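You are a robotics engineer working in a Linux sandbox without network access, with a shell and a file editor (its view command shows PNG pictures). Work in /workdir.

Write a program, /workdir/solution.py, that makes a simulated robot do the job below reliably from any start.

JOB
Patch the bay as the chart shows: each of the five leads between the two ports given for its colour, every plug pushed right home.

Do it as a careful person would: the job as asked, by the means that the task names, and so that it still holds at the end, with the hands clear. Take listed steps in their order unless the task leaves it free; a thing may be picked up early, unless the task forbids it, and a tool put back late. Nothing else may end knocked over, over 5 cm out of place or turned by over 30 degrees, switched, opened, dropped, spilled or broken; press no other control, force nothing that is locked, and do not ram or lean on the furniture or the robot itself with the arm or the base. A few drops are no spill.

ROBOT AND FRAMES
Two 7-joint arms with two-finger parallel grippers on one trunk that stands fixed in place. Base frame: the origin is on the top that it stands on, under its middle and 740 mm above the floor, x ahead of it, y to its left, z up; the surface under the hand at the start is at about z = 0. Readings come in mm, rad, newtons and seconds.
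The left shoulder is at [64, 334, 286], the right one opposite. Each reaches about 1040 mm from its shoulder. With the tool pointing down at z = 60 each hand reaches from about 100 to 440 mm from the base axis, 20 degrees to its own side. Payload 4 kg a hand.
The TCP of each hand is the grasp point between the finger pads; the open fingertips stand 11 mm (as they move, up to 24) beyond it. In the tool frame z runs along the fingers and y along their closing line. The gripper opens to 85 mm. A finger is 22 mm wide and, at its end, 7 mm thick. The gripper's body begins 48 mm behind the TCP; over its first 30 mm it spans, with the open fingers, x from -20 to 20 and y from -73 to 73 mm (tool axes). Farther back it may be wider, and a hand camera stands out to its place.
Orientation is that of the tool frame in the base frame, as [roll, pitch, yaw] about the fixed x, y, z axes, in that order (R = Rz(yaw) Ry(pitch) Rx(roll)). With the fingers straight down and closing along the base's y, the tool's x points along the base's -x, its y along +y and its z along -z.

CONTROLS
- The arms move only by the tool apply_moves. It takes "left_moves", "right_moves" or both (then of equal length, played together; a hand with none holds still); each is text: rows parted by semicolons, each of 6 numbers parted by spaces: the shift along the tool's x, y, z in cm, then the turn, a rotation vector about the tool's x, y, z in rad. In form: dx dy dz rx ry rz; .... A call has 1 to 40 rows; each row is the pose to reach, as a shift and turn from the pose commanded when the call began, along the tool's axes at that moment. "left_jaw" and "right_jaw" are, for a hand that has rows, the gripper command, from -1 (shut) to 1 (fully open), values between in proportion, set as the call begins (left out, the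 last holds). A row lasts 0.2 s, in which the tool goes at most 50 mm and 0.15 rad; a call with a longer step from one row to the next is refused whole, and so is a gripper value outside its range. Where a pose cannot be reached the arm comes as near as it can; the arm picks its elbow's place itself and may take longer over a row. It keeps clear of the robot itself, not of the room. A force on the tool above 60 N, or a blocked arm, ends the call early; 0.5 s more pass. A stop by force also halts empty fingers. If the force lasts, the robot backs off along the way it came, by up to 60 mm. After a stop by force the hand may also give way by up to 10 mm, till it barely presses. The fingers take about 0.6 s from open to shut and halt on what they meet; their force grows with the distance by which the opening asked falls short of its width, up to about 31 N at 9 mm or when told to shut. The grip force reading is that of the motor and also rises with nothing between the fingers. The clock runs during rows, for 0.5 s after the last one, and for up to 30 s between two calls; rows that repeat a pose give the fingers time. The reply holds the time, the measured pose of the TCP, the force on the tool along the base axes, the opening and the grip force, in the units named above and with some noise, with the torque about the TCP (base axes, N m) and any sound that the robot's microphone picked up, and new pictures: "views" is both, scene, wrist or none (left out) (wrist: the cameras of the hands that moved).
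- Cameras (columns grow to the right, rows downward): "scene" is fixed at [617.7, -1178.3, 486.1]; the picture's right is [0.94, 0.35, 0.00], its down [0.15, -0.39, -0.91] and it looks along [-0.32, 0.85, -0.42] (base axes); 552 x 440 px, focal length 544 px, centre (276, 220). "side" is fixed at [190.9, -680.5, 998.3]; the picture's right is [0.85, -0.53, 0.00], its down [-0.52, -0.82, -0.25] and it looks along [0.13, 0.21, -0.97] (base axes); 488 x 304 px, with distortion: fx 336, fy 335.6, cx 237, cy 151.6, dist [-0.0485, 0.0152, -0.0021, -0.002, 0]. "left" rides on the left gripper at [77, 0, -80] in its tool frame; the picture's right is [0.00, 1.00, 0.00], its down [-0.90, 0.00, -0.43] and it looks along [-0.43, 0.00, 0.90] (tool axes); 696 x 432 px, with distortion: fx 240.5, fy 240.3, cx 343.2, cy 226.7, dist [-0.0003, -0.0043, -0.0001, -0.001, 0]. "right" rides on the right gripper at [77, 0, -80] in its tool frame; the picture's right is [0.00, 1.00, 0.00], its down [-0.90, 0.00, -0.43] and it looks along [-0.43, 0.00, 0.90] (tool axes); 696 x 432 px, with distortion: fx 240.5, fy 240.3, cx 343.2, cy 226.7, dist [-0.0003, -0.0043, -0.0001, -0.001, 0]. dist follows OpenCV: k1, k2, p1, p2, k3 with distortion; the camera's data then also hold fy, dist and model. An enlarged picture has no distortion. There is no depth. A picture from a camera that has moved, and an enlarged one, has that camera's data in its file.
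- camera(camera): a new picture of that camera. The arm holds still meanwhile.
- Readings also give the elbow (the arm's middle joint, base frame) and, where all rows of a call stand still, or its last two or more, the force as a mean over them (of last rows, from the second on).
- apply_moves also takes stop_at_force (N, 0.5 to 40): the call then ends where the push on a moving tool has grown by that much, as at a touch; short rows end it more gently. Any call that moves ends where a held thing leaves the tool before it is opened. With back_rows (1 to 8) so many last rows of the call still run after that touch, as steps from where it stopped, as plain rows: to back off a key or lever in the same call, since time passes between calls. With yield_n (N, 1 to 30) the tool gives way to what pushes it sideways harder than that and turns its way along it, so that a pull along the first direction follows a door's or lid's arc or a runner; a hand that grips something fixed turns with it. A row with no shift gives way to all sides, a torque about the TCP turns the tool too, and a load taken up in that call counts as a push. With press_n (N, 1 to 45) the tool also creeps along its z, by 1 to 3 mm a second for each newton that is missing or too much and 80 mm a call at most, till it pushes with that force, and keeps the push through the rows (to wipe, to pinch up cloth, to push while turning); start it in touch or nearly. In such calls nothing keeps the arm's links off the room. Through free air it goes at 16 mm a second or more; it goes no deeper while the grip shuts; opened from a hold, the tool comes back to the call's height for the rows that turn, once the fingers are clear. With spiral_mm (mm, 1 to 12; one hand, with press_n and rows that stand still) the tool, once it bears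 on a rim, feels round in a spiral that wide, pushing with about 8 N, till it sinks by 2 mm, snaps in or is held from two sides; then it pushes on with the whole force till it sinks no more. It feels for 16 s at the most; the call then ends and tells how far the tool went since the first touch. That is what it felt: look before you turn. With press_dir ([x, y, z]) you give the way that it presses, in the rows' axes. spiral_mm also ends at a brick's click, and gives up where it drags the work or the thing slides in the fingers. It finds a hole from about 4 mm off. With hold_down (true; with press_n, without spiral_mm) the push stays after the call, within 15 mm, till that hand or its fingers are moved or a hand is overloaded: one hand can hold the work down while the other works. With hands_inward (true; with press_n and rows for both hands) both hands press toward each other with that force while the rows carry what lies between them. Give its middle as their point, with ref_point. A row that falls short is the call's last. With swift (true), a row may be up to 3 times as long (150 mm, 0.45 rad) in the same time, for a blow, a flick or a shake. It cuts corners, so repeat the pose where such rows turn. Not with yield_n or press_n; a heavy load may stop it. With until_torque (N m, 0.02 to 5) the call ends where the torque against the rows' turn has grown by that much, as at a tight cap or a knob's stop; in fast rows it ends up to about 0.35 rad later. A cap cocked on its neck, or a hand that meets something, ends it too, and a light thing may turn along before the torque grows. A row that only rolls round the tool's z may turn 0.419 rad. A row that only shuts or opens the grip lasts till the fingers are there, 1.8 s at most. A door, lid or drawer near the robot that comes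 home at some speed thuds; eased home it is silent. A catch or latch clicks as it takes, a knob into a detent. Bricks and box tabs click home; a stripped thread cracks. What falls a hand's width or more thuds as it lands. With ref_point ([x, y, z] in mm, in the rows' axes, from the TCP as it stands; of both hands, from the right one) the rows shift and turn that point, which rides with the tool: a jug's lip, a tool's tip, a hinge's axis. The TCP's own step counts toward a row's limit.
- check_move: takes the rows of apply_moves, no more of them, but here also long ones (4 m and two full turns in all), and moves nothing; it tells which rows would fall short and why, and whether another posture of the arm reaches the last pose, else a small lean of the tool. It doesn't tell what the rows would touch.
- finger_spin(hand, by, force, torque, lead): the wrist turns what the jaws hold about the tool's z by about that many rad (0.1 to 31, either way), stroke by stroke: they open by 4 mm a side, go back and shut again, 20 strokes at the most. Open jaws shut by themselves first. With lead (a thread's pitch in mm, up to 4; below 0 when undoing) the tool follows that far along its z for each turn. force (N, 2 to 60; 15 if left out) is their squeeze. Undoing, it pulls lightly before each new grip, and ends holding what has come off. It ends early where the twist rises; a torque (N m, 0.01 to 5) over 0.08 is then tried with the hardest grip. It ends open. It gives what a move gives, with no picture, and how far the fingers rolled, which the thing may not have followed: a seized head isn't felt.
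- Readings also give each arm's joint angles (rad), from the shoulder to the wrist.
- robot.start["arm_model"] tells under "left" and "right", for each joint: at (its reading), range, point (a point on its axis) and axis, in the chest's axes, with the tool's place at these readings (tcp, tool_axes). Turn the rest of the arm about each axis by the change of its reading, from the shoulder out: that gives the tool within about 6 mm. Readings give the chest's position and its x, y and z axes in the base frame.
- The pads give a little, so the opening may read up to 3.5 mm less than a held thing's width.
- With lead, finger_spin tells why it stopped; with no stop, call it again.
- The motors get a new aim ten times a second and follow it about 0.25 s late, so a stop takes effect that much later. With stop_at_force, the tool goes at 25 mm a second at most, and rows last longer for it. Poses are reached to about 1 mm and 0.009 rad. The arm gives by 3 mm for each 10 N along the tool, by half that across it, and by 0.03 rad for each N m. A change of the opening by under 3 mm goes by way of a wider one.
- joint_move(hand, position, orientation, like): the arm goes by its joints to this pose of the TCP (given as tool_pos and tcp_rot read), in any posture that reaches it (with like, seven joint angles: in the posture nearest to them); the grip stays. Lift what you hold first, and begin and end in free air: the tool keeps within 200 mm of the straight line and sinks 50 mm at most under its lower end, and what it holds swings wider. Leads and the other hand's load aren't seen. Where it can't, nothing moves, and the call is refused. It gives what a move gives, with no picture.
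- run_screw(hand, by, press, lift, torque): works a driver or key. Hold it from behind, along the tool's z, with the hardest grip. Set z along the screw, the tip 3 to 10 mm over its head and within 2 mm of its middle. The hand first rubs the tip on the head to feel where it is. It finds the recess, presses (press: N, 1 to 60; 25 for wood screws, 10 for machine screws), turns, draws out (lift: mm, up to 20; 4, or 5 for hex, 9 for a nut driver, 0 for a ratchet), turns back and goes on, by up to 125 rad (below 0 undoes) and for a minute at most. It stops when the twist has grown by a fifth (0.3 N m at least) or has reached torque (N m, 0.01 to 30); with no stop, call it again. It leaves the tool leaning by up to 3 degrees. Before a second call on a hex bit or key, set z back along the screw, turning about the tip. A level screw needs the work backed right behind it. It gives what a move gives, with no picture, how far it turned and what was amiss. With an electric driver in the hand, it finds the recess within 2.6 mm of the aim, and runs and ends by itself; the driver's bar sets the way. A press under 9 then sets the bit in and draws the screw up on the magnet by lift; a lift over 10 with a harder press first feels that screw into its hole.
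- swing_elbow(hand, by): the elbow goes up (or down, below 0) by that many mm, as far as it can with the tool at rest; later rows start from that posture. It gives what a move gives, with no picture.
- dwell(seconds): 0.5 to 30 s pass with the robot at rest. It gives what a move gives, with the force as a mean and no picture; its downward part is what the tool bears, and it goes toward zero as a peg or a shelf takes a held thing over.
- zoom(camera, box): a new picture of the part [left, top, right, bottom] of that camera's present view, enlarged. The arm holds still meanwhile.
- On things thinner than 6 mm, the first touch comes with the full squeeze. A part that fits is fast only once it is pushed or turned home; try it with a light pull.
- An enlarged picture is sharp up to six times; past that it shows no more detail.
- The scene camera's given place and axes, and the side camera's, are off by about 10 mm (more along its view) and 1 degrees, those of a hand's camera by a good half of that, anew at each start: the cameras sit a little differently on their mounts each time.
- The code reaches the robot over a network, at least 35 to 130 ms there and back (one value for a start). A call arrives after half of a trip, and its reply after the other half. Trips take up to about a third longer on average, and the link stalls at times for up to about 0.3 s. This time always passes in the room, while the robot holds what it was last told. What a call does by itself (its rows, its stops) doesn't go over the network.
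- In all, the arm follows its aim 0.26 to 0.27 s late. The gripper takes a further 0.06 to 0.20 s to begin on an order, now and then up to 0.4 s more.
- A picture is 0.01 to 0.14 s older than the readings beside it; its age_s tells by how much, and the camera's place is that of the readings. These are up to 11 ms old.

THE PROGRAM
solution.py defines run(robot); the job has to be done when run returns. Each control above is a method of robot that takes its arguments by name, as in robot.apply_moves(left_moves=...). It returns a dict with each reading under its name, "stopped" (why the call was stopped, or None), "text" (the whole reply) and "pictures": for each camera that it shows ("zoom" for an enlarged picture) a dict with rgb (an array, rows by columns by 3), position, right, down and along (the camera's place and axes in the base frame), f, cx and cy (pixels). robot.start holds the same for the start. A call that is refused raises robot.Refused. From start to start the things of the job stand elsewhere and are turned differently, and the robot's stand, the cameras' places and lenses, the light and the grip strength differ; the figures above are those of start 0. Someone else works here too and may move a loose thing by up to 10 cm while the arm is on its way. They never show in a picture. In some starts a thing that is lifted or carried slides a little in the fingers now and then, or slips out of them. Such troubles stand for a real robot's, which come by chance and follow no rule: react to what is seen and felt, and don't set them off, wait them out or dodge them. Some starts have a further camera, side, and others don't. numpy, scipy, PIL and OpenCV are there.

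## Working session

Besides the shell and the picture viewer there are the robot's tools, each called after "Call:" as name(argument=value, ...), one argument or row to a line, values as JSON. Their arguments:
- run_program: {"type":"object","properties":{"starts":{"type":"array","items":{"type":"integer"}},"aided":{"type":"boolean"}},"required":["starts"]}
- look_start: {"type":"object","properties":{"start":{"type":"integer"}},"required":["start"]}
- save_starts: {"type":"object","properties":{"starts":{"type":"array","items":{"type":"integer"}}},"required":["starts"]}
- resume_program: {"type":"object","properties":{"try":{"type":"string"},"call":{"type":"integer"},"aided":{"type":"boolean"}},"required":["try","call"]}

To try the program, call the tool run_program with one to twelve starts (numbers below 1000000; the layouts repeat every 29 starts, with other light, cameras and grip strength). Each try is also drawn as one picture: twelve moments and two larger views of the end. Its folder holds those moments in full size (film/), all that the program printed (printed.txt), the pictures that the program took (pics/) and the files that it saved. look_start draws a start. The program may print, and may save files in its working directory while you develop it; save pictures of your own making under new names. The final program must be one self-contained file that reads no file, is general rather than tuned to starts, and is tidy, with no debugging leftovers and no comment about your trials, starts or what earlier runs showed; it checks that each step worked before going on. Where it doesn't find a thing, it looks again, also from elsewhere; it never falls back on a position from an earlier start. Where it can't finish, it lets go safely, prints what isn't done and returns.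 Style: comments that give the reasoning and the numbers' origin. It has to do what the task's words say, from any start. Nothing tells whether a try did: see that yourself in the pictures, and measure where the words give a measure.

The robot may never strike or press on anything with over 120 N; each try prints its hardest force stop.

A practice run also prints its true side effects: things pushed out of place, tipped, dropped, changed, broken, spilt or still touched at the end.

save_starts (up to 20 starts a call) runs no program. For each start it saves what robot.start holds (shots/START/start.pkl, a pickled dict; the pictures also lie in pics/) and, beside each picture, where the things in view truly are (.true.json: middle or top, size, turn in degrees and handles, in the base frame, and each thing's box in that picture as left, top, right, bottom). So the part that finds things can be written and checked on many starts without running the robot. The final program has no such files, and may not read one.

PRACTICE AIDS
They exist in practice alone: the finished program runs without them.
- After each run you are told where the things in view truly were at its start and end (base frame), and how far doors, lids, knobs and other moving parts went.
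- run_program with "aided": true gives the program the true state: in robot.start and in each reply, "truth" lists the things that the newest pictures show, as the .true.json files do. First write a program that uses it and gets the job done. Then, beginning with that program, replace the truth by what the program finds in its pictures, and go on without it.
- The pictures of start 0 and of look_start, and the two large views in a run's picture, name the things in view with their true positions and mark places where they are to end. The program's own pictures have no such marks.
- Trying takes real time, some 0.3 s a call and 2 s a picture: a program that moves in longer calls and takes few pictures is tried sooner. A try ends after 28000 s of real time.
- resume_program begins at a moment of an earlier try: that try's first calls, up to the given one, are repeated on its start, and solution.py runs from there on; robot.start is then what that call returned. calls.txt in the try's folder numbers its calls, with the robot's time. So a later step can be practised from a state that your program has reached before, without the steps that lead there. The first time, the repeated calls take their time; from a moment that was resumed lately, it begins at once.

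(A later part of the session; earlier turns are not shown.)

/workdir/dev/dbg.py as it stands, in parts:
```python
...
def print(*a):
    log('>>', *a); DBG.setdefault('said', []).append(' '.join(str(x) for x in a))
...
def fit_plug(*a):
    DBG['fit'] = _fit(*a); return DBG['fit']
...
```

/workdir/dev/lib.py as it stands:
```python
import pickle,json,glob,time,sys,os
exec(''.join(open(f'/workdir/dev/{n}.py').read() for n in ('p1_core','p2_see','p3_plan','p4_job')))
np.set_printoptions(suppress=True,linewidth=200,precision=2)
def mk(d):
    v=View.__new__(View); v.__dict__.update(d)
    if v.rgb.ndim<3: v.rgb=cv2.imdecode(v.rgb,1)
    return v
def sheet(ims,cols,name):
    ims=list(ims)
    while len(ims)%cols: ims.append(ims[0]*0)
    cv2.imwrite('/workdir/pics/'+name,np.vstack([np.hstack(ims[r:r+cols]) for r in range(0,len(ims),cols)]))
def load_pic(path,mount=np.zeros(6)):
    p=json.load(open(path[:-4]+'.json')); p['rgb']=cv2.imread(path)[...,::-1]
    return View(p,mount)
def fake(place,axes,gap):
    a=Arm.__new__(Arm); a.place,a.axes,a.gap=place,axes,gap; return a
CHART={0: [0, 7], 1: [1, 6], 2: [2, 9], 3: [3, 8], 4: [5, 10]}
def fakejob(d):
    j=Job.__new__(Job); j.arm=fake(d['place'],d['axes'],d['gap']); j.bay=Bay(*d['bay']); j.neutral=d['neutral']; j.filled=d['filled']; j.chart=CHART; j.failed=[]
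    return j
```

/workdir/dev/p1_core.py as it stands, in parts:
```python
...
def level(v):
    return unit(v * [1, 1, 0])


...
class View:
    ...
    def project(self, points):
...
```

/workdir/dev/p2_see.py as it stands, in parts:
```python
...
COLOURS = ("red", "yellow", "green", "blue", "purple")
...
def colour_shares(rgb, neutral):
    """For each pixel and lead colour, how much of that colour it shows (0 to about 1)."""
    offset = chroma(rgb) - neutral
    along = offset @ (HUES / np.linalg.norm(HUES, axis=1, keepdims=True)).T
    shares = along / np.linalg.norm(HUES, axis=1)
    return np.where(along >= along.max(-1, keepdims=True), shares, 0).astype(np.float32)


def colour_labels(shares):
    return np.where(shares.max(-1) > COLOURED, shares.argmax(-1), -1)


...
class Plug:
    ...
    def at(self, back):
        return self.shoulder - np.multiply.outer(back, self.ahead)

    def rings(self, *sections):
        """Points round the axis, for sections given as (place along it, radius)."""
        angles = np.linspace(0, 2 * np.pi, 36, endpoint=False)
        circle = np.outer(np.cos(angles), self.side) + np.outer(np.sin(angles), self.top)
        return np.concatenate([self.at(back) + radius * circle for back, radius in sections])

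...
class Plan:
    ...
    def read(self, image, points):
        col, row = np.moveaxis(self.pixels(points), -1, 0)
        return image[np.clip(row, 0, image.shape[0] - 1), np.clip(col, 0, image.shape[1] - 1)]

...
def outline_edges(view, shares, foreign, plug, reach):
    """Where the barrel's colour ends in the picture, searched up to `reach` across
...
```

View /workdir/pics/a.png

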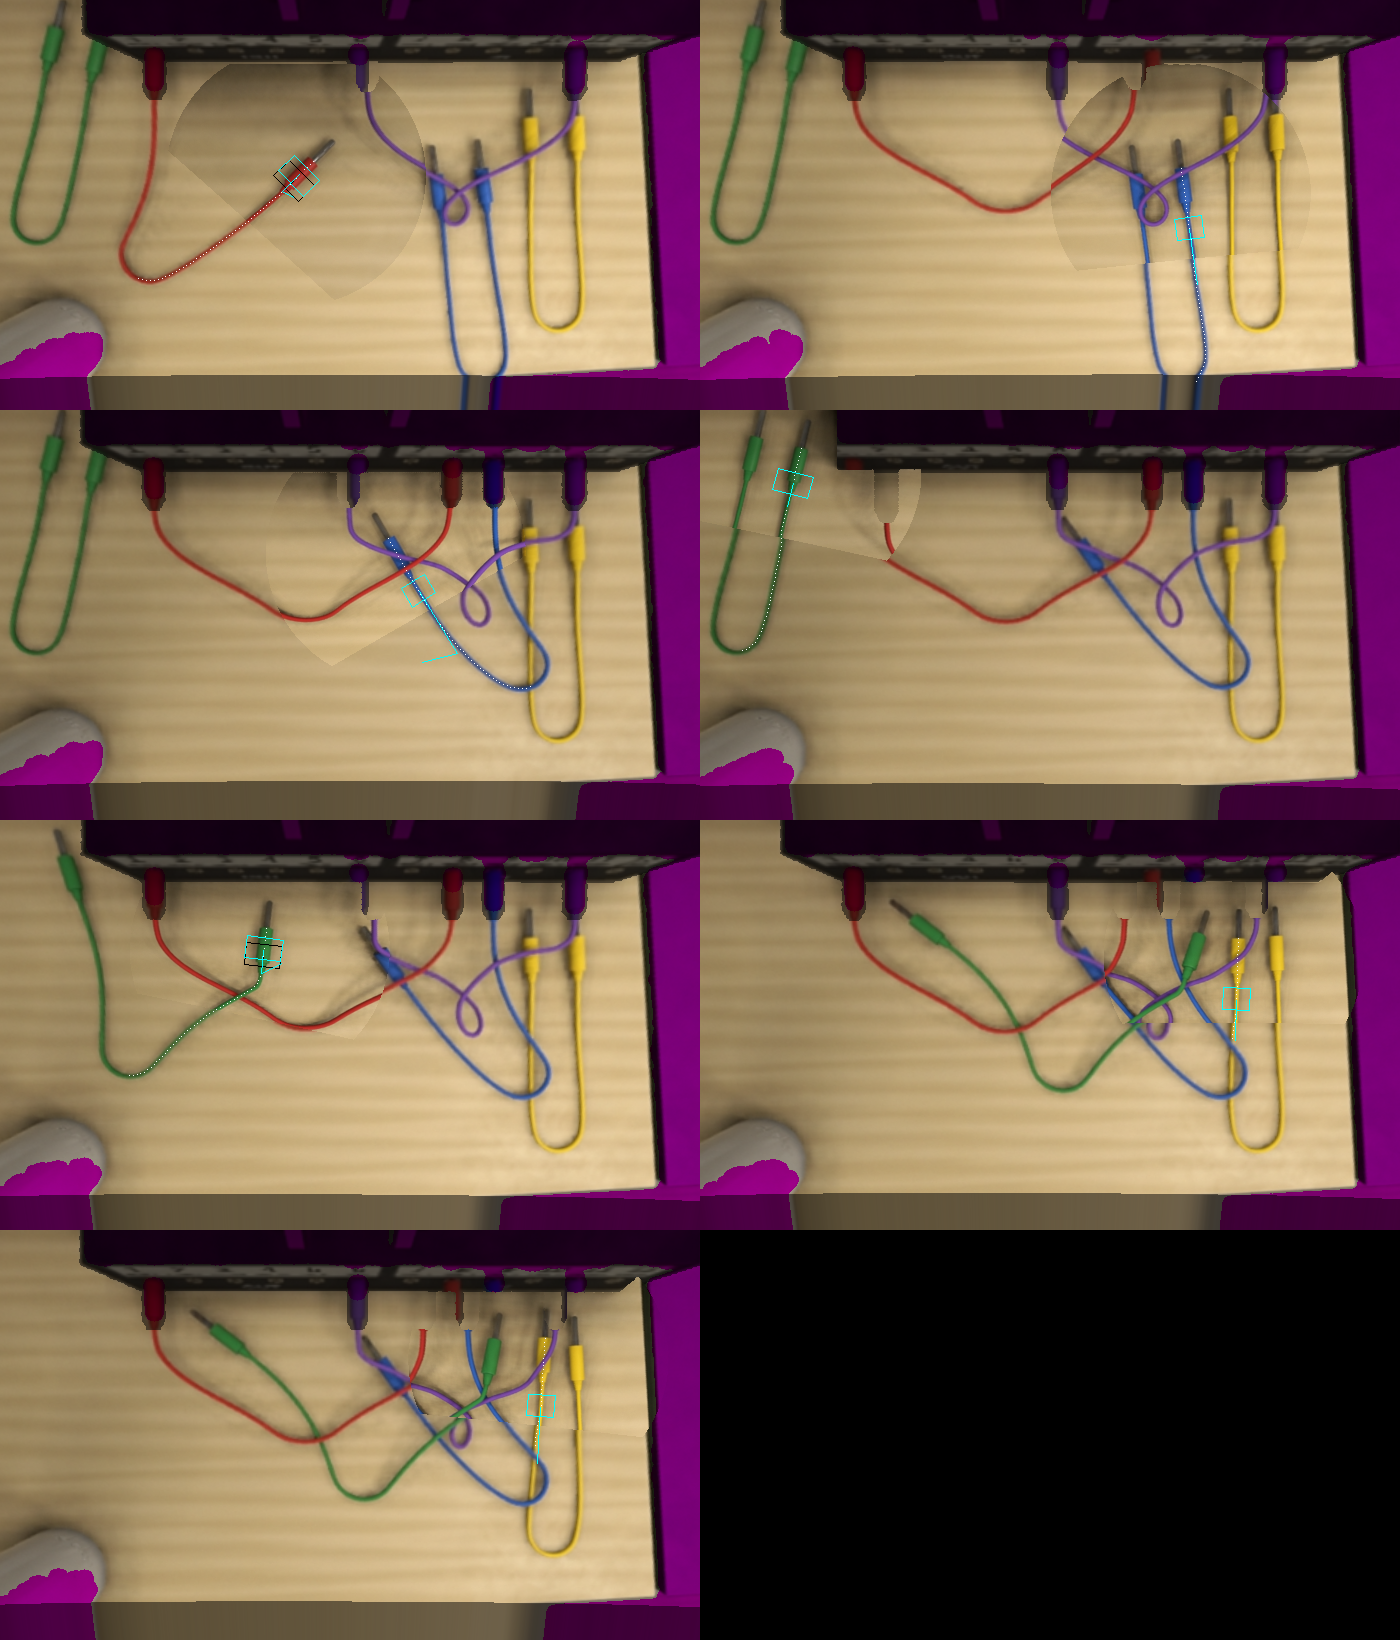

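Call:
run_program(
  starts=[29,43],
)

```text
start 29: the program ran to its end; ended at 673 s after 384 calls; force stops 0; side effects: none; picture: runs/007_start29/film.png
truly, at the start (base frame, mm): red patch lead middle [213.0, -445.0, 3.0]; red plug middle [284.0, -337.0, 7.0], turned -43.0 degrees; red plug middle [317.0, -369.0, 7.0], turned -43.0 degrees; yellow patch lead middle [478.0, -671.0, 3.0]; yellow plug middle [511.0, -546.0, 7.0], turned -25.0 degrees; yellow plug middle [553.0, -566.0, 7.0], turned -25.0 degrees; green patch lead middle [248.0, -264.0, 3.0]; green plug middle [274.0, -138.0, 7.0], turned -22.0 degrees; green plug middle [317.0, -156.0, 7.0], turned -22.0 degrees; blue patch lead middle [340.0, -579.0, 3.0]; blue plug middle [430.0, -486.0, 7.0], turned -54.0 degrees; blue plug middle [457.0, -523.0, 7.0], turned -54.0 degrees; purple patch lead middle [293.0, -474.0, 3.0]; purple plug middle [371.0, -371.0, 7.0], turned -48.0 degrees; purple plug middle [402.0, -405.0, 7.0], turned -48.0 degrees; patch chart middle [600.0, -155.0, 166.0], turned -39.0 degrees
truly, at the end (base frame, mm): red patch lead middle [355.0, -422.0, 25.0]; red plug middle [327.0, -256.0, 40.0], turned -43.0 degrees; red plug middle [522.0, -444.0, 40.0], turned -44.0 degrees; yellow patch lead middle [345.0, -434.0, 24.0]; yellow plug middle [353.0, -282.0, 40.0], turned -44.0 degrees; yellow plug middle [496.0, -418.0, 40.0], turned -44.0 degrees; green patch lead middle [409.0, -470.0, 29.0]; green plug middle [576.0, -495.0, 40.0], turned -44.0 degrees; green plug middle [380.0, -308.0, 40.0], turned 136.0 degrees; blue patch lead middle [398.0, -482.0, 19.0]; blue plug middle [407.0, -333.0, 40.0], turned -44.0 degrees; blue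 plug middle [549.0, -469.0, 40.0], turned -44.0 degrees; purple patch lead middle [447.0, -526.0, 22.0]; purple plug middle [460.0, -384.0, 40.0], turned -44.0 degrees; purple plug middle [601.0, -522.0, 40.0], turned -44.0 degrees; patch bay middle [521.0, -356.0, 44.0], turned -44.0 degrees
towing a purple plug into the open | a move is too long for one call | a move is too long for one call | towing a green plug into the open | the arm fell short of a pose | the arm fell short of a pose | done: all ten plugs are home

start 43: the program ran to its end; ended at 1264 s after 700 calls; force stops 0; side effects: none; picture: runs/007_start43/film.png
truly, at the start (base frame, mm): red patch lead middle [245.0, -485.0, 3.0]; red plug middle [300.0, -368.0, 7.0], turned -35.0 degrees; red plug middle [337.0, -394.0, 7.0], turned -35.0 degrees; yellow patch lead middle [465.0, -641.0, 3.0]; yellow plug middle [540.0, -536.0, 7.0], turned -46.0 degrees; yellow plug middle [572.0, -569.0, 7.0], turned -46.0 degrees; green patch lead middle [190.0, -201.0, 3.0]; green plug middle [291.0, -122.0, 7.0], turned -62.0 degrees; green plug middle [313.0, -162.0, 7.0], turned -62.0 degrees; blue patch lead middle [371.0, -615.0, 3.0]; blue plug middle [436.0, -504.0, 7.0], turned -41.0 degrees; blue plug middle [471.0, -534.0, 7.0], turned -41.0 degrees; purple patch lead middle [325.0, -552.0, 3.0]; purple plug middle [382.0, -436.0, 7.0], turned -36.0 degrees; purple plug middle [419.0, -463.0, 7.0], turned -36.0 degrees; patch bay middle [531.0, -344.0, 44.0], turned -48.0 degrees
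truly, at the end (base frame, mm): red patch lead middle [359.0, -394.0, 26.0]; red plug middle [345.0, -229.0, 40.0], turned -48.0 degrees; red plug middle [525.0, -431.0, 40.0], turned -49.0 degrees; yellow patch lead middle [350.0, -406.0, 20.0]; yellow plug middle [370.0, -257.0, 40.0], turned -48.0 degrees; yellow plug middle [501.0, -403.0, 40.0], turned -48.0 degrees; green patch lead middle [409.0, -451.0, 26.0]; green plug middle [394.0, -284.0, 40.0], turned -48.0 degrees; green plug middle [575.0, -486.0, 40.0], turned -48.0 degrees; blue patch lead middle [396.0, -461.0, 25.0]; blue plug middle [419.0, -312.0, 40.0], turned -48.0 degrees; blue plug middle [549.0, -459.0, 40.0], turned -49.0 degrees; purple patch lead middle [448.0, -517.0, 19.0]; purple plug middle [467.0, -368.0, 40.0], turned -48.0 degrees; purple plug middle [599.0, -514.0, 40.0], turned -49.0 degrees; patch bay middle [531.0, -344.0, 44.0], turned -48.0 degrees
plug into the open | the plug did not go into port 1 | the plug did not go into port 1 | towing a red plug into the open | the plug did not go into port 1 | the plug did not go into port 4 | towing a yellow plug into the open | the plug did not go into port 10 | towing a green plug into the open | towing a green plug into the open | the plug did not go into port 10 | towing a red plug into the open | towing a red plug into the open | towing a red plug into the open | done: all ten plugs are home
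```

```bash
cd /workdir; grep -v '^   [0-9]*s ' runs/007_start29/log.txt | grep -v '^MAP' | cut -c1-170 | head -120
```

```text
CAL [ 482.8 -396.   -43.9] [-0.3 -8.4 -1.2 -1.5 -3.4 -0.3]
>> chart: red between ports 1 and 8
>> chart: yellow between ports 2 and 7
>> chart: green between ports 3 and 10
>> chart: blue between ports 4 and 9
>> chart: purple between ports 6 and 11
CHOOSE [('blue [ 25.  -95.3   7. ] hd -10 pitch 0.00 sc 1.48', 4), ('blue [  71.  -102.3    7. ] hd -10 pitch 0.00 sc 1.50', 9)] {0: 0, 1: 0, 2: 0, 3: 0, 4: 0}
EXAMINE blue [ 25.4 -94.6   7.6] hd -10 pitch -0.02 sc 0.95 path 220
GRIP [  20.6 -121.2    8.2] hd -10 tilt 0.08 roll 0.00 gap 22.0 draw [array([  19.3, -128.5,   32.2])]
HELD 3 [-24.3   0.4  18.5] pitch -0.048 yaw -0.002 sc 0.77 tip [ 29.5 -67.4  10.3]
HELD 4 [-26.6   0.1  19.5] pitch -0.020 yaw -0.005 sc 0.76 tip [-98.7  -8.9  38.7]
AIM bay shift [-0.2 -0.2  0. ] nuts [[-99.0, 40.0, 92.0]]
HELD 5 [-27.    0.1  19.7] pitch -0.011 yaw -0.008 sc 0.72 tip [-98.4 -11.1  38.6]
AIM bay shift [0.1 0.1 0. ] nuts [[-98.0, 40.0, 93.0]]
PUSH 4 depth 11.3
>> blue plug put into port 4
INSPECT 4 blue [-98.4  -4.6  40.1] hd 0 pitch -0.01 sc 0.99 dx 0.1
PUSH 4 depth 25.4
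CHOOSE [('blue [  77.2 -100.2    7. ] hd -46 pitch 0.00 sc 1.43', 9)] {0: 0, 1: 0, 2: 0, 3: 0, 4: 0}
EXAMINE blue [  78.3 -101.5    8. ] hd -49 pitch 0.00 sc 0.91 path 220
GRIP [  58.  -119.3    7.9] hd -49 tilt 0.08 roll 0.00 gap 22.0 draw [array([  52.4, -124.2,   32.2])]
HELD 8 [-27.1   0.6  19.7] pitch -0.012 yaw -0.001 sc 0.87 tip [101.4 -80.9  10.1]
HELD 9 [-28.2  -0.2  21. ] pitch -0.026 yaw -0.002 sc 0.83 tip [99.3 -9.6 39.7]
AIM bay shift [ 0.2 -0.3  0. ] nuts [[99.0, 40.0, 92.0]]
HELD 10 [-29.    0.3  20.9] pitch 0.020 yaw -0.002 sc 0.88 tip [97.3 -9.8 40.3]
AIM bay shift [-0.6 -0.3  0. ] nuts [[98.0, 40.0, 93.0]]
PUSH 9 depth 11.7
>> blue plug put into port 9
INSPECT 9 blue [ 98.7 -12.7  40.1] hd -1 pitch -0.01 sc 0.95 dx 0.2
PUSH 9 depth 17.3
CHOOSE [('red [-138.6  -88.     7. ] hd 2 pitch 0.00 sc 1.50', 8), ('red [-184.6  -89.     7. ] hd 2 pitch 0.00 sc 1.50', 1)] {0: 0, 1: 0, 2: 0, 3: 0, 4: 0}
EXAMINE red [-137.6  -87.6    7.4] hd 0 pitch -0.02 sc 0.95 path 220
GRIP [-137.4 -114.6    7.9] hd 0 tilt -0.10 roll 0.00 gap 22.0 draw [array([-137.4, -118.8,   32.3])]
HELD 13 [-24.3   0.5  13. ] pitch 0.171 yaw 0.007 sc 0.92 tip [-138.9  -60.    11.9]
HELD 14 [-26.2   0.2  14.4] pitch 0.148 yaw 0.002 sc 0.77 tip [60.4 -9.  38.2]
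AIM bay shift [0. 0. 0.] nuts []
PUSH 8 depth 11.6
>> red plug put into port 8
INSPECT 8 red [61.6 -3.  40.3] hd -0 pitch 0.00 sc 0.97 dx 0.1
PUSH 8 depth 27.0
CHOOSE [('red [-189.1  -91.5    7. ] hd 56 pitch 0.00 sc 1.50', 1)] {0: 0, 1: 0, 2: 0, 3: 0, 4: 0}
EXAMINE red [-188.3  -91.2    8.2] hd 55 pitch 0.00 sc 0.93 path 220
GRIP [-166.3 -106.8    8.1] hd 55 tilt 0.20 roll -0.00 gap 22.0 draw [array([-158.5, -112.4,   33.1])]
HELD 17 [-26.2   0.1  24.4] pitch -0.150 yaw 0.004 sc 0.77 tip [-212.   -74.     9.2]
HELD 18 [-26.8   0.4  24.2] pitch -0.156 yaw 0.006 sc 0.77 tip [-210.5   -9.8   38.9]
AIM bay shift [0.2 1.1 0. ] nuts [[-209.0, 41.0, 91.0]]
HELD 19 [-26.6   0.4  24. ] pitch -0.146 yaw 0.005 sc 0.80 tip [-208.1  -10.7   40.4]
AIM bay shift [-0.  -0.1  0. ] nuts [[-210.0, 40.0, 88.0]]
PUSH 1 depth 10.2
>> red plug put into port 1
CHOOSE [('yellow [121.2 -83.    7. ] hd 20 pitch 0.00 sc 1.50', 2)] {0: 0, 1: 0, 2: 0, 3: 0, 4: 0}
EXAMINE yellow [122.3 -82.4   7.5] hd 19 pitch -0.02 sc 0.93 path 220
GRIP [ 131.1 -107.9    8. ] hd 19 tilt 0.08 roll -0.00 gap 22.0 draw [array([ 133.5, -114.9,   32.2])]
HELD 22 [-25.1  -0.2  19.3] pitch -0.027 yaw -0.005 sc 0.85 tip [113.4 -55.6   9.4]
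HELD 23 [-26.7  -0.2  20.1] pitch -0.023 yaw -0.000 sc 0.91 tip [-173.9   -9.    39.9]
AIM bay shift [ 0.3 -0.4  0. ] nuts [[-172.0, 40.0, 92.0]]
HELD 24 [-27.6  -0.   20.5] pitch 0.011 yaw -0.009 sc 0.88 tip [-171.    -8.7   40.8]
AIM bay shift [-0.2 -0.1  0. ] nuts [[-173.0, 40.0, 91.0]]
PUSH 2 depth 11.9
>> yellow plug put into port 2
INSPECT 2 yellow [-172.5  -10.3   40.2] hd 0 pitch -0.01 sc 0.97 dx 0.0
PUSH 2 depth 19.7
CHOOSE [('yellow [121.4 -98.    7. ] hd -58 pitch 0.00 sc 1.50', 7)] {0: 0, 1: 0, 2: 0, 3: 0, 4: 0}
EXAMINE yellow [121.  -98.7   8. ] hd -58 pitch -0.00 sc 0.91 path 220
GRIP [  98.1 -113.     8.1] hd -58 tilt 0.08 roll 0.00 gap 22.0 draw [array([  91.9, -116.9,   32.2])]
HELD 27 [-25.9   0.6  20.1] pitch -0.056 yaw -0.002 sc 0.85 tip [145.1 -82.4   8.1]
HELD 28 [-27.8  -0.   20.8] pitch -0.035 yaw -0.005 sc 0.85 tip [25.2 -9.2 41.7]
AIM bay shift [0. 0. 0.] nuts [[25.0, 40.0, 90.0]]
HELD 29 [-28.3  -0.3  21.2] pitch -0.006 yaw -0.004 sc 0.88 tip [ 24.9 -10.7  40.9]
AIM bay shift [ 0.2 -0.5  0. ] nuts [[25.0, 40.0, 93.0]]
PUSH 7 depth 12.3
>> yellow plug put into port 7
INSPECT 7 yellow [ 24.  -12.9  40.1] hd -1 pitch -0.01 sc 0.95 dx -0.5
PUSH 7 depth 17.1
INSPECT 7 yellow [24.5 -4.8 40.3] hd 0 pitch -0.01 sc 0.97 dx -0.0
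INSPECT 7 yellow [24.6 -4.9 40.3] hd 0 pitch -0.00 sc 0.97 dx 0.1
PUSH 7 depth 25.1
CHOOSE [('purple [-51.8 -54.    7. ] hd -4 pitch 0.00 sc 1.50', 11)] {0: 0, 1: 0, 2: 0, 3: 0, 4: 0}
EXAMINE purple [-51.3 -54.3   7.5] hd -3 pitch -0.02 sc 0.95 path 220
GRIP [-52.9 -81.3   8.1] hd -3 tilt 0.08 roll -0.00 gap 22.0 draw [array([-53.4, -88.6,  32.2])]
HELD 32 [-25.4   0.3  20.4] pitch -0.069 yaw 0.006 sc 0.79 tip [-49.9 -25.3   8.1]
HELD 33 [-26.2   0.   20.4] pitch -0.044 yaw -0.004 sc 0.84 tip [174.4 -12.3  41.3]
AIM bay shift [-0.2  0.4  0. ] nuts [[172.0, 40.0, 91.0]]
PUSH 11 depth 11.2
>> purple plug put into port 11
CHOOSE [('purple [-105.8  -23.8    7. ] hd 44 pitch 0.00 sc 0.98', 6)] {0: 0, 1: 0, 2: 0, 3: 0, 4: 0}
EXAMINE purple [-105.8  -23.8    7. ] hd 44 pitch 0.00 sc 0.21 path 220
GRIP none
GRIP [-64.6 -67.4   7. ] hd 41 tilt 0.08 roll -0.00 gap 13.0 draw [array([ -26.8, -110.7,   32.5]), array([ -26.8, -110.7,   32.5]), array([ -26.8, -110.7,   26.5])]
>> towing a purple plug into the open
CHOOSE [('purple [-72.5 -57.6   7. ] hd 38 pitch 0.00 sc 1.47', 6)] {0: 0, 1: 0, 2: 0, 3: 0, 4: 1}
EXAMINE purple [-74.  -58.3   7.6] hd 41 pitch -0.04 sc 0.93 path 220
GRIP [-56.4 -78.7   8.6] hd 41 tilt 0.08 roll 0.00 gap 22.0 draw [array([-51.6, -84.3,  32.2])]
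HELD 38 [-32.3   0.   24.8] pitch -0.117 yaw 0.012 sc 0.76 tip [-96.5 -31.9   2.8]
HELD 39 [-32.4   0.1  24.7] pitch -0.165 yaw 0.003 sc 0.80 tip [-24.9 -10.2  39.7]
AIM bay shift [-0.1  0.5  0. ] nuts [[-25.0, 40.0, 92.0]]
PUSH 6 depth 11.8
>> purple plug put into port 6
INSPECT 6 purple [-24.1 -13.3  40.1] hd 1 pitch -0.00 sc 0.99 dx 0.4
PUSH 6 depth 16.7
CHOOSE [('green [-334.4   49.3    7. ] hd 26 pitch 0.00 sc 1.49', 10)] {0: 0, 1: 0, 2: 0, 3: 0, 4: 0}
EXAMINE green [-331.5   47.3    7.6] hd 22 pitch -0.02 sc 0.93 path 220
GRIP [-321.5   22.2    8.3] hd 22 tilt 0.00 roll 0.00 gap 22.0 draw [array([-319.3,   16.6,   31.4])]
HELD 42 [-25.   -0.1  13.8] pitch 0.130 yaw -0.004 sc 0.84 tip [-341.2   74.    14.4]
>> a move is too long for one call
CHOOSE [('green [-333.4   51.3    7. ] hd 26 pitch 0.00 sc 1.49', 10)] {0: 0, 1: 0, 2: 1, 3: 0, 4: 0}
EXAMINE green [-331.5   49.     7.6] hd 22 pitch -0.02 sc 0.93 path 220
GRIP [-321.5   23.9    8.1] hd 22 tilt 0.00 roll 0.00 gap 22.0 draw [array([-319.3,   18.3,   31.4])]
HELD 45 [-23.9  -0.4  15.4] pitch 0.111 yaw -0.006 sc 0.79 tip [-341.5   75.    12.7]
>> a move is too long for one call
CHOOSE [('green [-331.8   50.     7. ] hd 20 pitch 0.00 sc 1.49', 10)] {0: 0, 1: 0, 2: 2, 3: 0, 4: 0}
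EXAMINE green [-331.8   48.8    7.7] hd 22 pitch -0.02 sc 0.93 path 220
GRIP [-324.4   30.2    7.7] hd -158 tilt 0.08 roll -0.00 gap 22.0 draw [array([-316. ,    9.2,   32.2]), array([-316. ,    9.2,   32.2]), array([-316. ,    9.2,   26.2])]
>> towing a green plug into the open
CHOOSE [('green [-322.8   29.     7. ] hd 20 pitch 0.00 sc 1.50', 10)] {0: 0, 1: 0, 2: 3, 3: 0, 4: 0}
EXAMINE green [-322.5   27.8    7.7] hd 22 pitch -0.02 sc 0.93 path 220
GRIP [-312.6    2.7    8.4] hd 22 tilt -0.10 roll -0.00 gap 22.0 draw [array([-311. ,   -1.3,   32.3])]
HELD 50 [-26.2   0.1  13.9] pitch 0.169 yaw 0.001 sc 0.81 tip [-332.8   54.8   10.9]
HELD 51 [-27.6   0.5  14.6] pitch 0.166 yaw -0.001 sc 0.80 tip [135.7  -9.9  37.7]
AIM bay shift [0. 0. 0.] nuts []
```

```bash
cd /workdir; grep -n -B9 -m2 'did not go' runs/007_start43/log.txt | cut -c1-200; grep -E '^(>>|HELD|AIM)' runs/007_start43/log.txt | cut -c1-150 | head -60
```

```text
36-AIM bay shift [-0.1  0.6  0. ] nuts [[-99.0, 40.0, 94.0]]
37-   66s next_plug/plug_in at [-97.8 -53.9  61.6] F [ 0.1 -0.1 -0.2] gap 13.9 j7 -1.89 stopped in row 1 (right hand): the force on the tool changed by as much as was asked; the commanded pose now l 
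38-   67s next_plug/plug_in at [-99.3 -70.2  60.7] F [ 0.4 -0.1  0.7] gap 13.9 j7 -1.86  
39-HELD 6 [-29.2   0.1  20. ] pitch 0.064 yaw -0.007 sc 0.89 tip [-99.4 -11.5  41.3]
40-   69s aim/aim at [-97.8 -61.4  61.1] F [ 0.  -0.1 -1.4] gap 13.9 j7 -1.94  
41-AIM bay shift [0.2 0.2 0. ] nuts [[-98.0, 40.0, 95.0]]
42-   70s next_plug/plug_in at [-98.2 -53.1  63.3] F [-0.1 -0.9  0.9] gap 13.9 j7 -1.96 stopped in row 1 (right hand): the force on the tool changed by as much as was asked; the commanded pose now l 
43-   71s next_plug/plug_in at [-97.3 -68.7  61.3] F [ 0.6 -0.5  0.3] gap 13.9 j7 -1.92  
44-   76s next_plug/plug_in at [ -98.7 -127.8   38.7] F [-0.6 -0.2  2.2] gap 13.9 j7 -1.70 stopped in row 5 (right hand): the force on the tool changed by as much as was asked; the commanded pose now 
45:>> the plug did not go into port 4
--
218-AIM bay shift [-0.2 -0.2  0. ] nuts [[-210.0, 40.0, 94.0]]
219-   316s next_plug/plug_in at [-209.   -54.5   60.7] F [-0.5 -1.2 -0.3] gap 14.0 j7 -1.91 stopped in row 1 (right hand): the force on the tool changed by as much as was asked; the commanded pose no
220-   317s next_plug/plug_in at [-209.7  -69.9   60.2] F [-0.2  0.3 -0.1] gap 14.0 j7 -1.87  
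221-HELD 32 [-28.7   0.4  20.3] pitch 0.026 yaw -0.007 sc 0.91 tip [-210.3  -11.2   40.8]
222-   319s aim/aim at [-208.1  -61.9   60.9] F [0.1 0.1 0.3] gap 14.0 j7 -1.94  
223-AIM bay shift [0.  0.2 0. ] nuts [[-209.0, 40.0, 94.0]]
224-   320s next_plug/plug_in at [-209.3  -54.1   61.7] F [0.4 0.  1.2] gap 14.0 j7 -1.97 stopped in row 1 (right hand): the force on the tool changed by as much as was asked; the commanded pose now l
225-   321s next_plug/plug_in at [-207.3  -70.    61.5] F [-0.2 -0.2  0. ] gap 14.0 j7 -1.91  
226-   326s next_plug/plug_in at [-210.1 -127.5   31.3] F [-0.1  0.1  0. ] gap 14.0 j7 -1.73 stopped in row 5 (right hand): the force on the tool changed by as much as was asked; the commanded pose no
227:>> the plug did not go into port 1
>> chart: red between ports 1 and 8
>> chart: yellow between ports 2 and 7
>> chart: green between ports 3 and 10
>> chart: blue between ports 4 and 9
>> chart: purple between ports 6 and 11
HELD 3 [-26.7   0.2  18.3] pitch 0.056 yaw -0.012 sc 0.87 tip [ 51.5 -85.1  13.5]
HELD 4 [-27.9   0.6  20.2] pitch 0.010 yaw -0.005 sc 0.91 tip [-98.3 -12.   36.5]
AIM bay shift [ 0.  -0.4  0. ] nuts [[-98.0, 40.0, 94.0]]
HELD 5 [-28.4   0.3  20.7] pitch 0.017 yaw -0.004 sc 0.88 tip [-99.2 -10.3  38.9]
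AIM bay shift [-0.1  0.6  0. ] nuts [[-99.0, 40.0, 94.0]]
HELD 6 [-29.2   0.1  20. ] pitch 0.064 yaw -0.007 sc 0.89 tip [-99.4 -11.5  41.3]
AIM bay shift [0.2 0.2 0. ] nuts [[-98.0, 40.0, 95.0]]
>> the plug did not go into port 4
HELD 9 [-27.2   0.6  18.5] pitch 0.046 yaw -0.008 sc 0.87 tip [  6.7 -72.5  12.4]
HELD 10 [-28.6   0.5  20.2] pitch 0.005 yaw -0.008 sc 0.88 tip [172.5  -9.9  36.7]
AIM bay shift [-0.1 -0.6  0. ] nuts [[172.0, 40.0, 94.0]]
>> purple plug put into port 11
HELD 13 [-26.6   0.1  18.4] pitch 0.029 yaw -0.006 sc 0.88 tip [-75.5 -66.8  12. ]
HELD 14 [-28.    0.6  19.8] pitch 0.013 yaw 0.004 sc 0.88 tip [-24.7 -10.   38.4]
AIM bay shift [-0.  0.  0.] nuts [[-25.0, 40.0, 93.0]]
HELD 15 [-28.6   0.5  20.4] pitch 0.007 yaw 0.000 sc 0.91 tip [-24.5  -9.6  39.6]
AIM bay shift [0.1 0.1 0. ] nuts [[-24.0, 40.0, 94.0]]
HELD 16 [-28.7   0.4  20.7] pitch 0.015 yaw -0.000 sc 0.91 tip [-24.3 -10.9  40.4]
AIM bay shift [-0.1  0.2  0. ] nuts [[-25.0, 40.0, 94.0]]
>> purple plug put into port 6
>> towing a blue plug into the open
>> towing a blue plug into the open
HELD 25 [-26.8   0.2  19.2] pitch -0.026 yaw -0.008 sc 0.88 tip [ -33.  -100.3    9.9]
HELD 26 [-27.9   0.3  20.3] pitch -0.013 yaw -0.007 sc 0.88 tip [61.6 -9.1 39.3]
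AIM bay shift [-0.2  0.1  0. ] nuts [[61.0, 40.0, 93.0]]
>> red plug put into port 8
HELD 29 [-27.1   0.2  19.2] pitch -0.033 yaw 0.003 sc 0.88 tip [-183.5  -98.6    9.2]
HELD 30 [-27.7   0.6  19.6] pitch -0.007 yaw 0.005 sc 0.85 tip [-208.9  -11.9   38.7]
AIM bay shift [ 0.2 -0.2  0. ] nuts [[-209.0, 40.0, 94.0]]
HELD 31 [-28.6   0.5  20.3] pitch -0.004 yaw -0.002 sc 0.91 tip [-208.6  -11.    39.6]
AIM bay shift [-0.2 -0.2  0. ] nuts [[-210.0, 40.0, 94.0]]
HELD 32 [-28.7   0.4  20.3] pitch 0.026 yaw -0.007 sc 0.91 tip [-210.3  -11.2   40.8]
AIM bay shift [0.  0.2 0. ] nuts [[-209.0, 40.0, 94.0]]
>> the plug did not go into port 1
HELD 35 [-27.8  -0.2  22.6] pitch -0.005 yaw -0.005 sc 0.89 tip [-261.3  -84.5    9.9]
HELD 36 [-28.5  -0.2  23.1] pitch -0.008 yaw -0.004 sc 0.80 tip [-210.6  -11.3   37.7]
AIM bay shift [ 0.3 -0.   0. ] nuts [[-209.0, 40.0, 94.0]]
HELD 37 [-28.9   0.   22.7] pitch 0.010 yaw -0.003 sc 0.89 tip [-209.2  -10.3   40.7]
AIM bay shift [-0.2  0.4  0. ] nuts [[-210.0, 40.0, 94.0]]
HELD 38 [-28.4  -0.   22.7] pitch 0.015 yaw -0.007 sc 0.84 tip [-210.   -11.6   40.7]
AIM bay shift [ 0.2 -0.7  0. ] nuts [[-209.0, 40.0, 94.0]]
>> the plug did not go into port 1
>> towing a red plug into the open
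HELD 43 [-26.4  -0.3  24.1] pitch -0.145 yaw 0.007 sc 0.77 tip [-257.7  -94.7    9.2]
HELD 44 [-25.4   0.9  23.2] pitch -0.169 yaw 0.004 sc 0.80 tip [-211.4  -12.9   40.5]
AIM bay shift [-0.6  0.5  0. ] nuts [[-210.0, 40.0, 93.0]]
HELD 45 [-25.9   0.6  23.6] pitch -0.145 yaw 0.001 sc 0.79 tip [-209.6  -10.5   38.5]
AIM bay shift [ 0.1 -0.1  0. ] nuts [[-209.0, 40.0, 92.0]]
HELD 46 [-26.5   0.6  23.9] pitch -0.135 yaw -0.000 sc 0.84 tip [-210.5  -10.4   39.7]
AIM bay shift [ 0. -0.  0.] nuts [[-209.0, 40.0, 92.0]]
>> the plug did not go into port 1
HELD 49 [-26.6   0.2  19.1] pitch 0.024 yaw -0.000 sc 0.91 tip [ -73.5 -111.6   11.4]
HELD 50 [-28.    0.6  20.6] pitch -0.014 yaw -0.001 sc 0.85 tip [-98.4  -9.7  36.1]
AIM bay shift [ 0.2 -0.2  0. ] nuts [[-98.0, 40.0, 93.0]]
HELD 51 [-29.    0.9  21.3] pitch 0.005 yaw -0.006 sc 0.89 tip [-99.  -10.3  39.4]
```

```bash
cd /workdir; cat > dev/t11.py <<'EOF'
exec(open('/workdir/dev/lib.py').read())
ims=[]
def draw(im,v,p,col):
    for sec in (((0,7),(34,7)),((-30,3.2),(0,3.2))):
        u=v.project(p.rings(*sec)); h=cv2.convexHull((u*8).astype(np.int32)); cv2.polylines(im,[h],True,col,1,cv2.LINE_AA,3)
for f in sys.argv[1:]:
    d=pickle.load(open(glob.glob(f+'*.pkl')[0],'rb')); v=mk(d['view']); g=Plug(*d['guess'])
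    p=fit_plug(v,d['neutral'],[g],(5,.7,2.5,.02,.1))
    im=(255*(v.rgb[...,::-1]/255.)**.7).astype(np.uint8).copy(); draw(im,v,g,(0,255,255)); draw(im,v,p,(255,255,255))
    ims.append(cv2.resize(im[:,248:448],None,fx=1.7,fy=1.7,interpolation=cv2.INTER_CUBIC))
sheet(ims,len(ims),'a.png')
EOF
python dev/t11.py runs/007_start43/d003 runs/007_start43/d006 runs/007_start43/d009 runs/007_start43/d029 runs/007_start29/d013
```

```text
(no output)
```

View /workdir/pics/a.png

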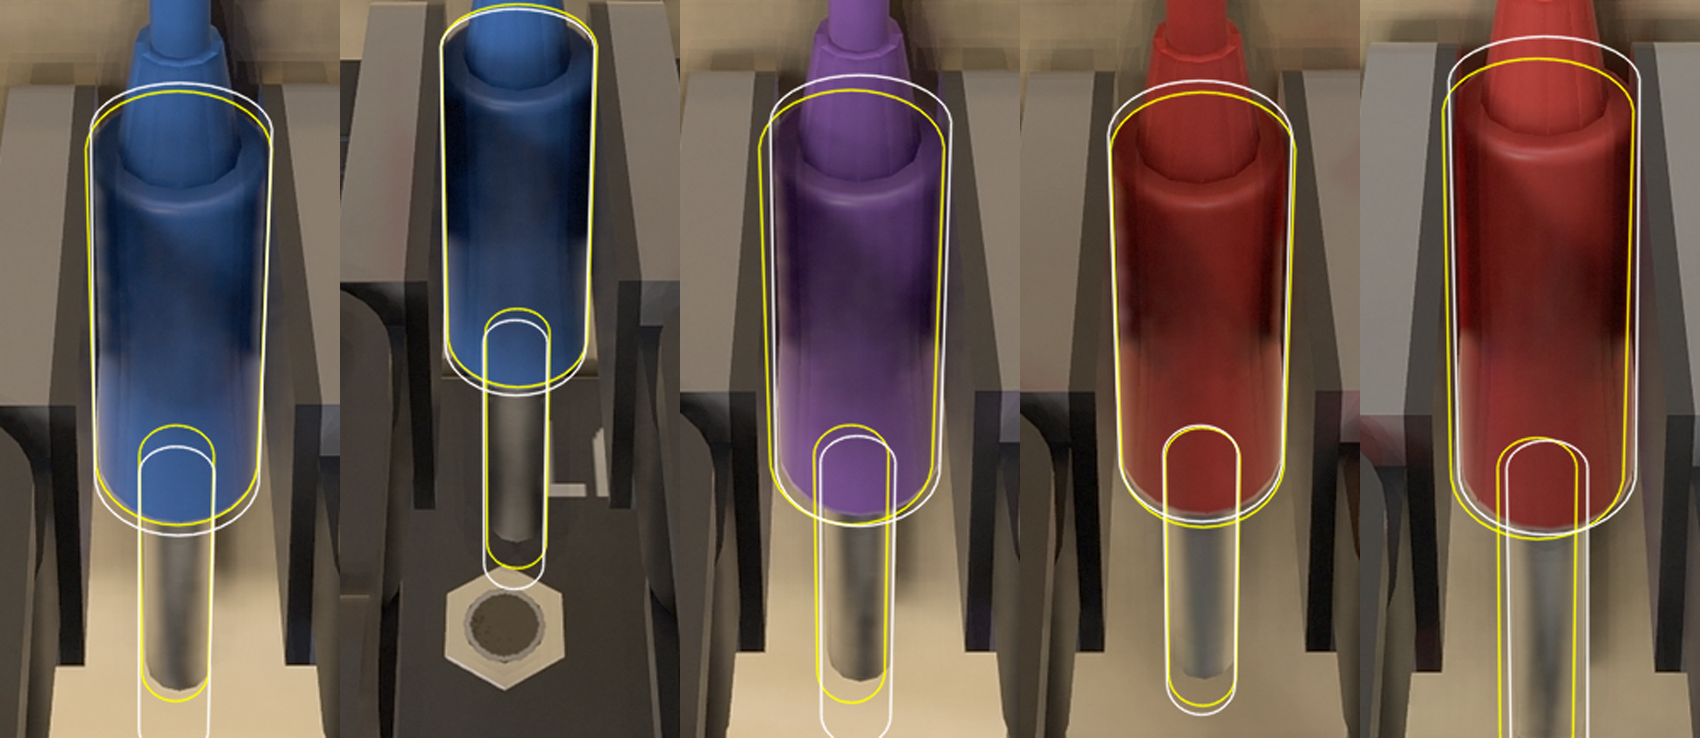

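```bash
cd /workdir; cat > dev/t12.py <<'EOF'
exec(open('/workdir/dev/lib.py').read())
def cases(run):
    prev=None
    for f in sorted(glob.glob(run+'/d*.pkl')):
        if 'held' not in f: prev=None; continue
        d=pickle.load(open(f,'rb')); g=Plug(*d['guess']); P,R=d['place'],d['axes']
        first=prev is None
        if first:
            a=level(-R[:,0]); m=g.at(17); m[2]=7; s=R.T@(m+a*17-P); s[1]=0
            prev=(s,R.T@a)
        yield f,first,d,Plug(g.colour,P+R@prev[0],R@prev[1])
if __name__=='__main__':
  for run in sys.argv[1:]:
    out={True:[],False:[]}
    for f,first,d,t in cases(run):
        v=mk(d['view']); sh=colour_shares(v.rgb,d['neutral']); lab=colour_labels(sh)
        rim,n,found,pm=outline_edges(v,np.ascontiguousarray(sh[...,t.colour]),((lab>=0)&(lab!=t.colour)).astype(np.float32),t,2.0)
        off=np.sum((found-v.project(t.shoulder+rim@np.array([t.ahead,t.side,t.top])))*n,1)/pm
        b=-rim[:,0]; med=lambda m:np.median(off[m]) if m.any() else np.nan
        sd=lambda m:(med(m&(rim[:,1]>0))+med(m&(rim[:,1]<0)))/2
        out[first].append([t.colour,med((b<1)&(abs(rim[:,1])<4.5)),sd((b>1)&(b<12)),sd((b>16)&(b<33)),sd((b>33)&(abs(rim[:,1])<6.3)),((b>33)&(abs(rim[:,1])<6.3)).sum()])
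    for k in out:
        a=np.array(out[k]); print(run,'grip' if k else 'port',len(a))
        for c in range(5): print('   ',COLOURS[c],np.nanmean(a[a[:,0]==c,1:],0),np.nanstd(a[a[:,0]==c,1:],0))
EOF
python dev/t12.py runs/007_start43 runs/007_start29 2>&1 | grep -v -i warn
cat > dev/t13.py <<'EOF'
__name__='x'; exec(open('/workdir/dev/t12.py').read())
ims=[]
for run in sys.argv[1:]:
  seen=set()
  for f,first,d,t in cases(run):
    if first or t.colour in seen: continue
    seen.add(t.colour); v=mk(d['view'])
    im=(255*(v.rgb[...,::-1]/255.)**.7).astype(np.uint8).copy()
    for sec in (((0,7),(34,7)),((-30,3.2),(0,3.2))):
        for u in v.project(t.rings(*sec))[::2]: im[int(np.clip(u[1],0,im.shape[0]-1)),int(u[0])]=255
    ims.append(im[:,278:418])
sheet(ims,len(ims),'a.png')
EOF
python dev/t13.py runs/007_start43 runs/007_start29
```

```text
runs/007_start43 grip 17
    red [ 0.25 -0.4  -0.54  0.01  7.8 ] [0.4  0.05 0.08 0.55 1.33]
    yellow [-0.65 -0.34 -0.27  0.15  6.  ] [0.93 0.09 0.18 0.29 1.  ]
    green [ 0.79 -0.63 -0.45 -0.54  5.25] [0.28 0.25 0.22 0.47 2.49]
    blue [ 0.05 -0.68 -1.01 -0.14  8.  ] [0.51 0.2  0.07 0.29 1.87]
    purple [ 0.17 -0.73 -0.93 -0.02  8.  ] [0.05 0.02 0.02 0.04 0.  ]
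runs/007_start43 port 37
    red [ 0.32 -0.48 -0.49 -0.21  7.58] [0.54 0.09 0.11 0.52 0.76]
    yellow [-0.19 -0.25 -0.59  0.25  6.5 ] [0.68 0.08 0.22 0.5  2.06]
    green [ 1.27 -0.55 -0.38 -0.8   3.75] [0.59 0.2  0.15 0.37 1.64]
    blue [ 0.48 -0.72 -0.49 -0.75  6.44] [0.42 0.14 0.09 0.17 2.01]
    purple [ 0.21 -0.56 -0.48 -0.32  7.  ] [0.04 0.06 0.06 0.07 0.  ]
runs/007_start29 grip 12
    red [-0.21 -0.44 -0.31  0.66  8.  ] [0.16 0.03 0.15 0.01 0.  ]
    yellow [-0.69 -0.28 -0.3   0.65  8.  ] [0.12 0.15 0.06 0.24 0.  ]
    green [ 0.4  -0.66 -0.66 -0.11  3.5 ] [0.59 0.06 0.08 0.86 3.28]
    blue [ 0.44 -0.72 -0.38 -0.14  9.  ] [0.25 0.11 0.25 0.39 0.  ]
    purple [ 0.11 -0.56  0.09 -0.58  9.  ] [0.03 0.07 0.09 0.68 1.  ]
runs/007_start29 port 16
    red [ 0.18 -0.44 -0.3   0.15  6.  ] [0.24 0.02 0.06 0.11 4.24]
    yellow [-0.17 -0.17 -0.41  0.24  9.75] [0.2  0.09 0.03 0.3  0.43]
    green [ 0.49 -0.59 -0.42 -1.4   2.  ] [0.48 0.05 0.05 0.   2.83]
    blue [ 0.73 -0.42 -0.4  -0.6   5.75] [0.19 0.19 0.14 0.01 2.28]
    purple [ 0.38 -0.02 -0.07 -0.45 11.  ] [0.13 0.19 0.13 0.32 3.  ]
```

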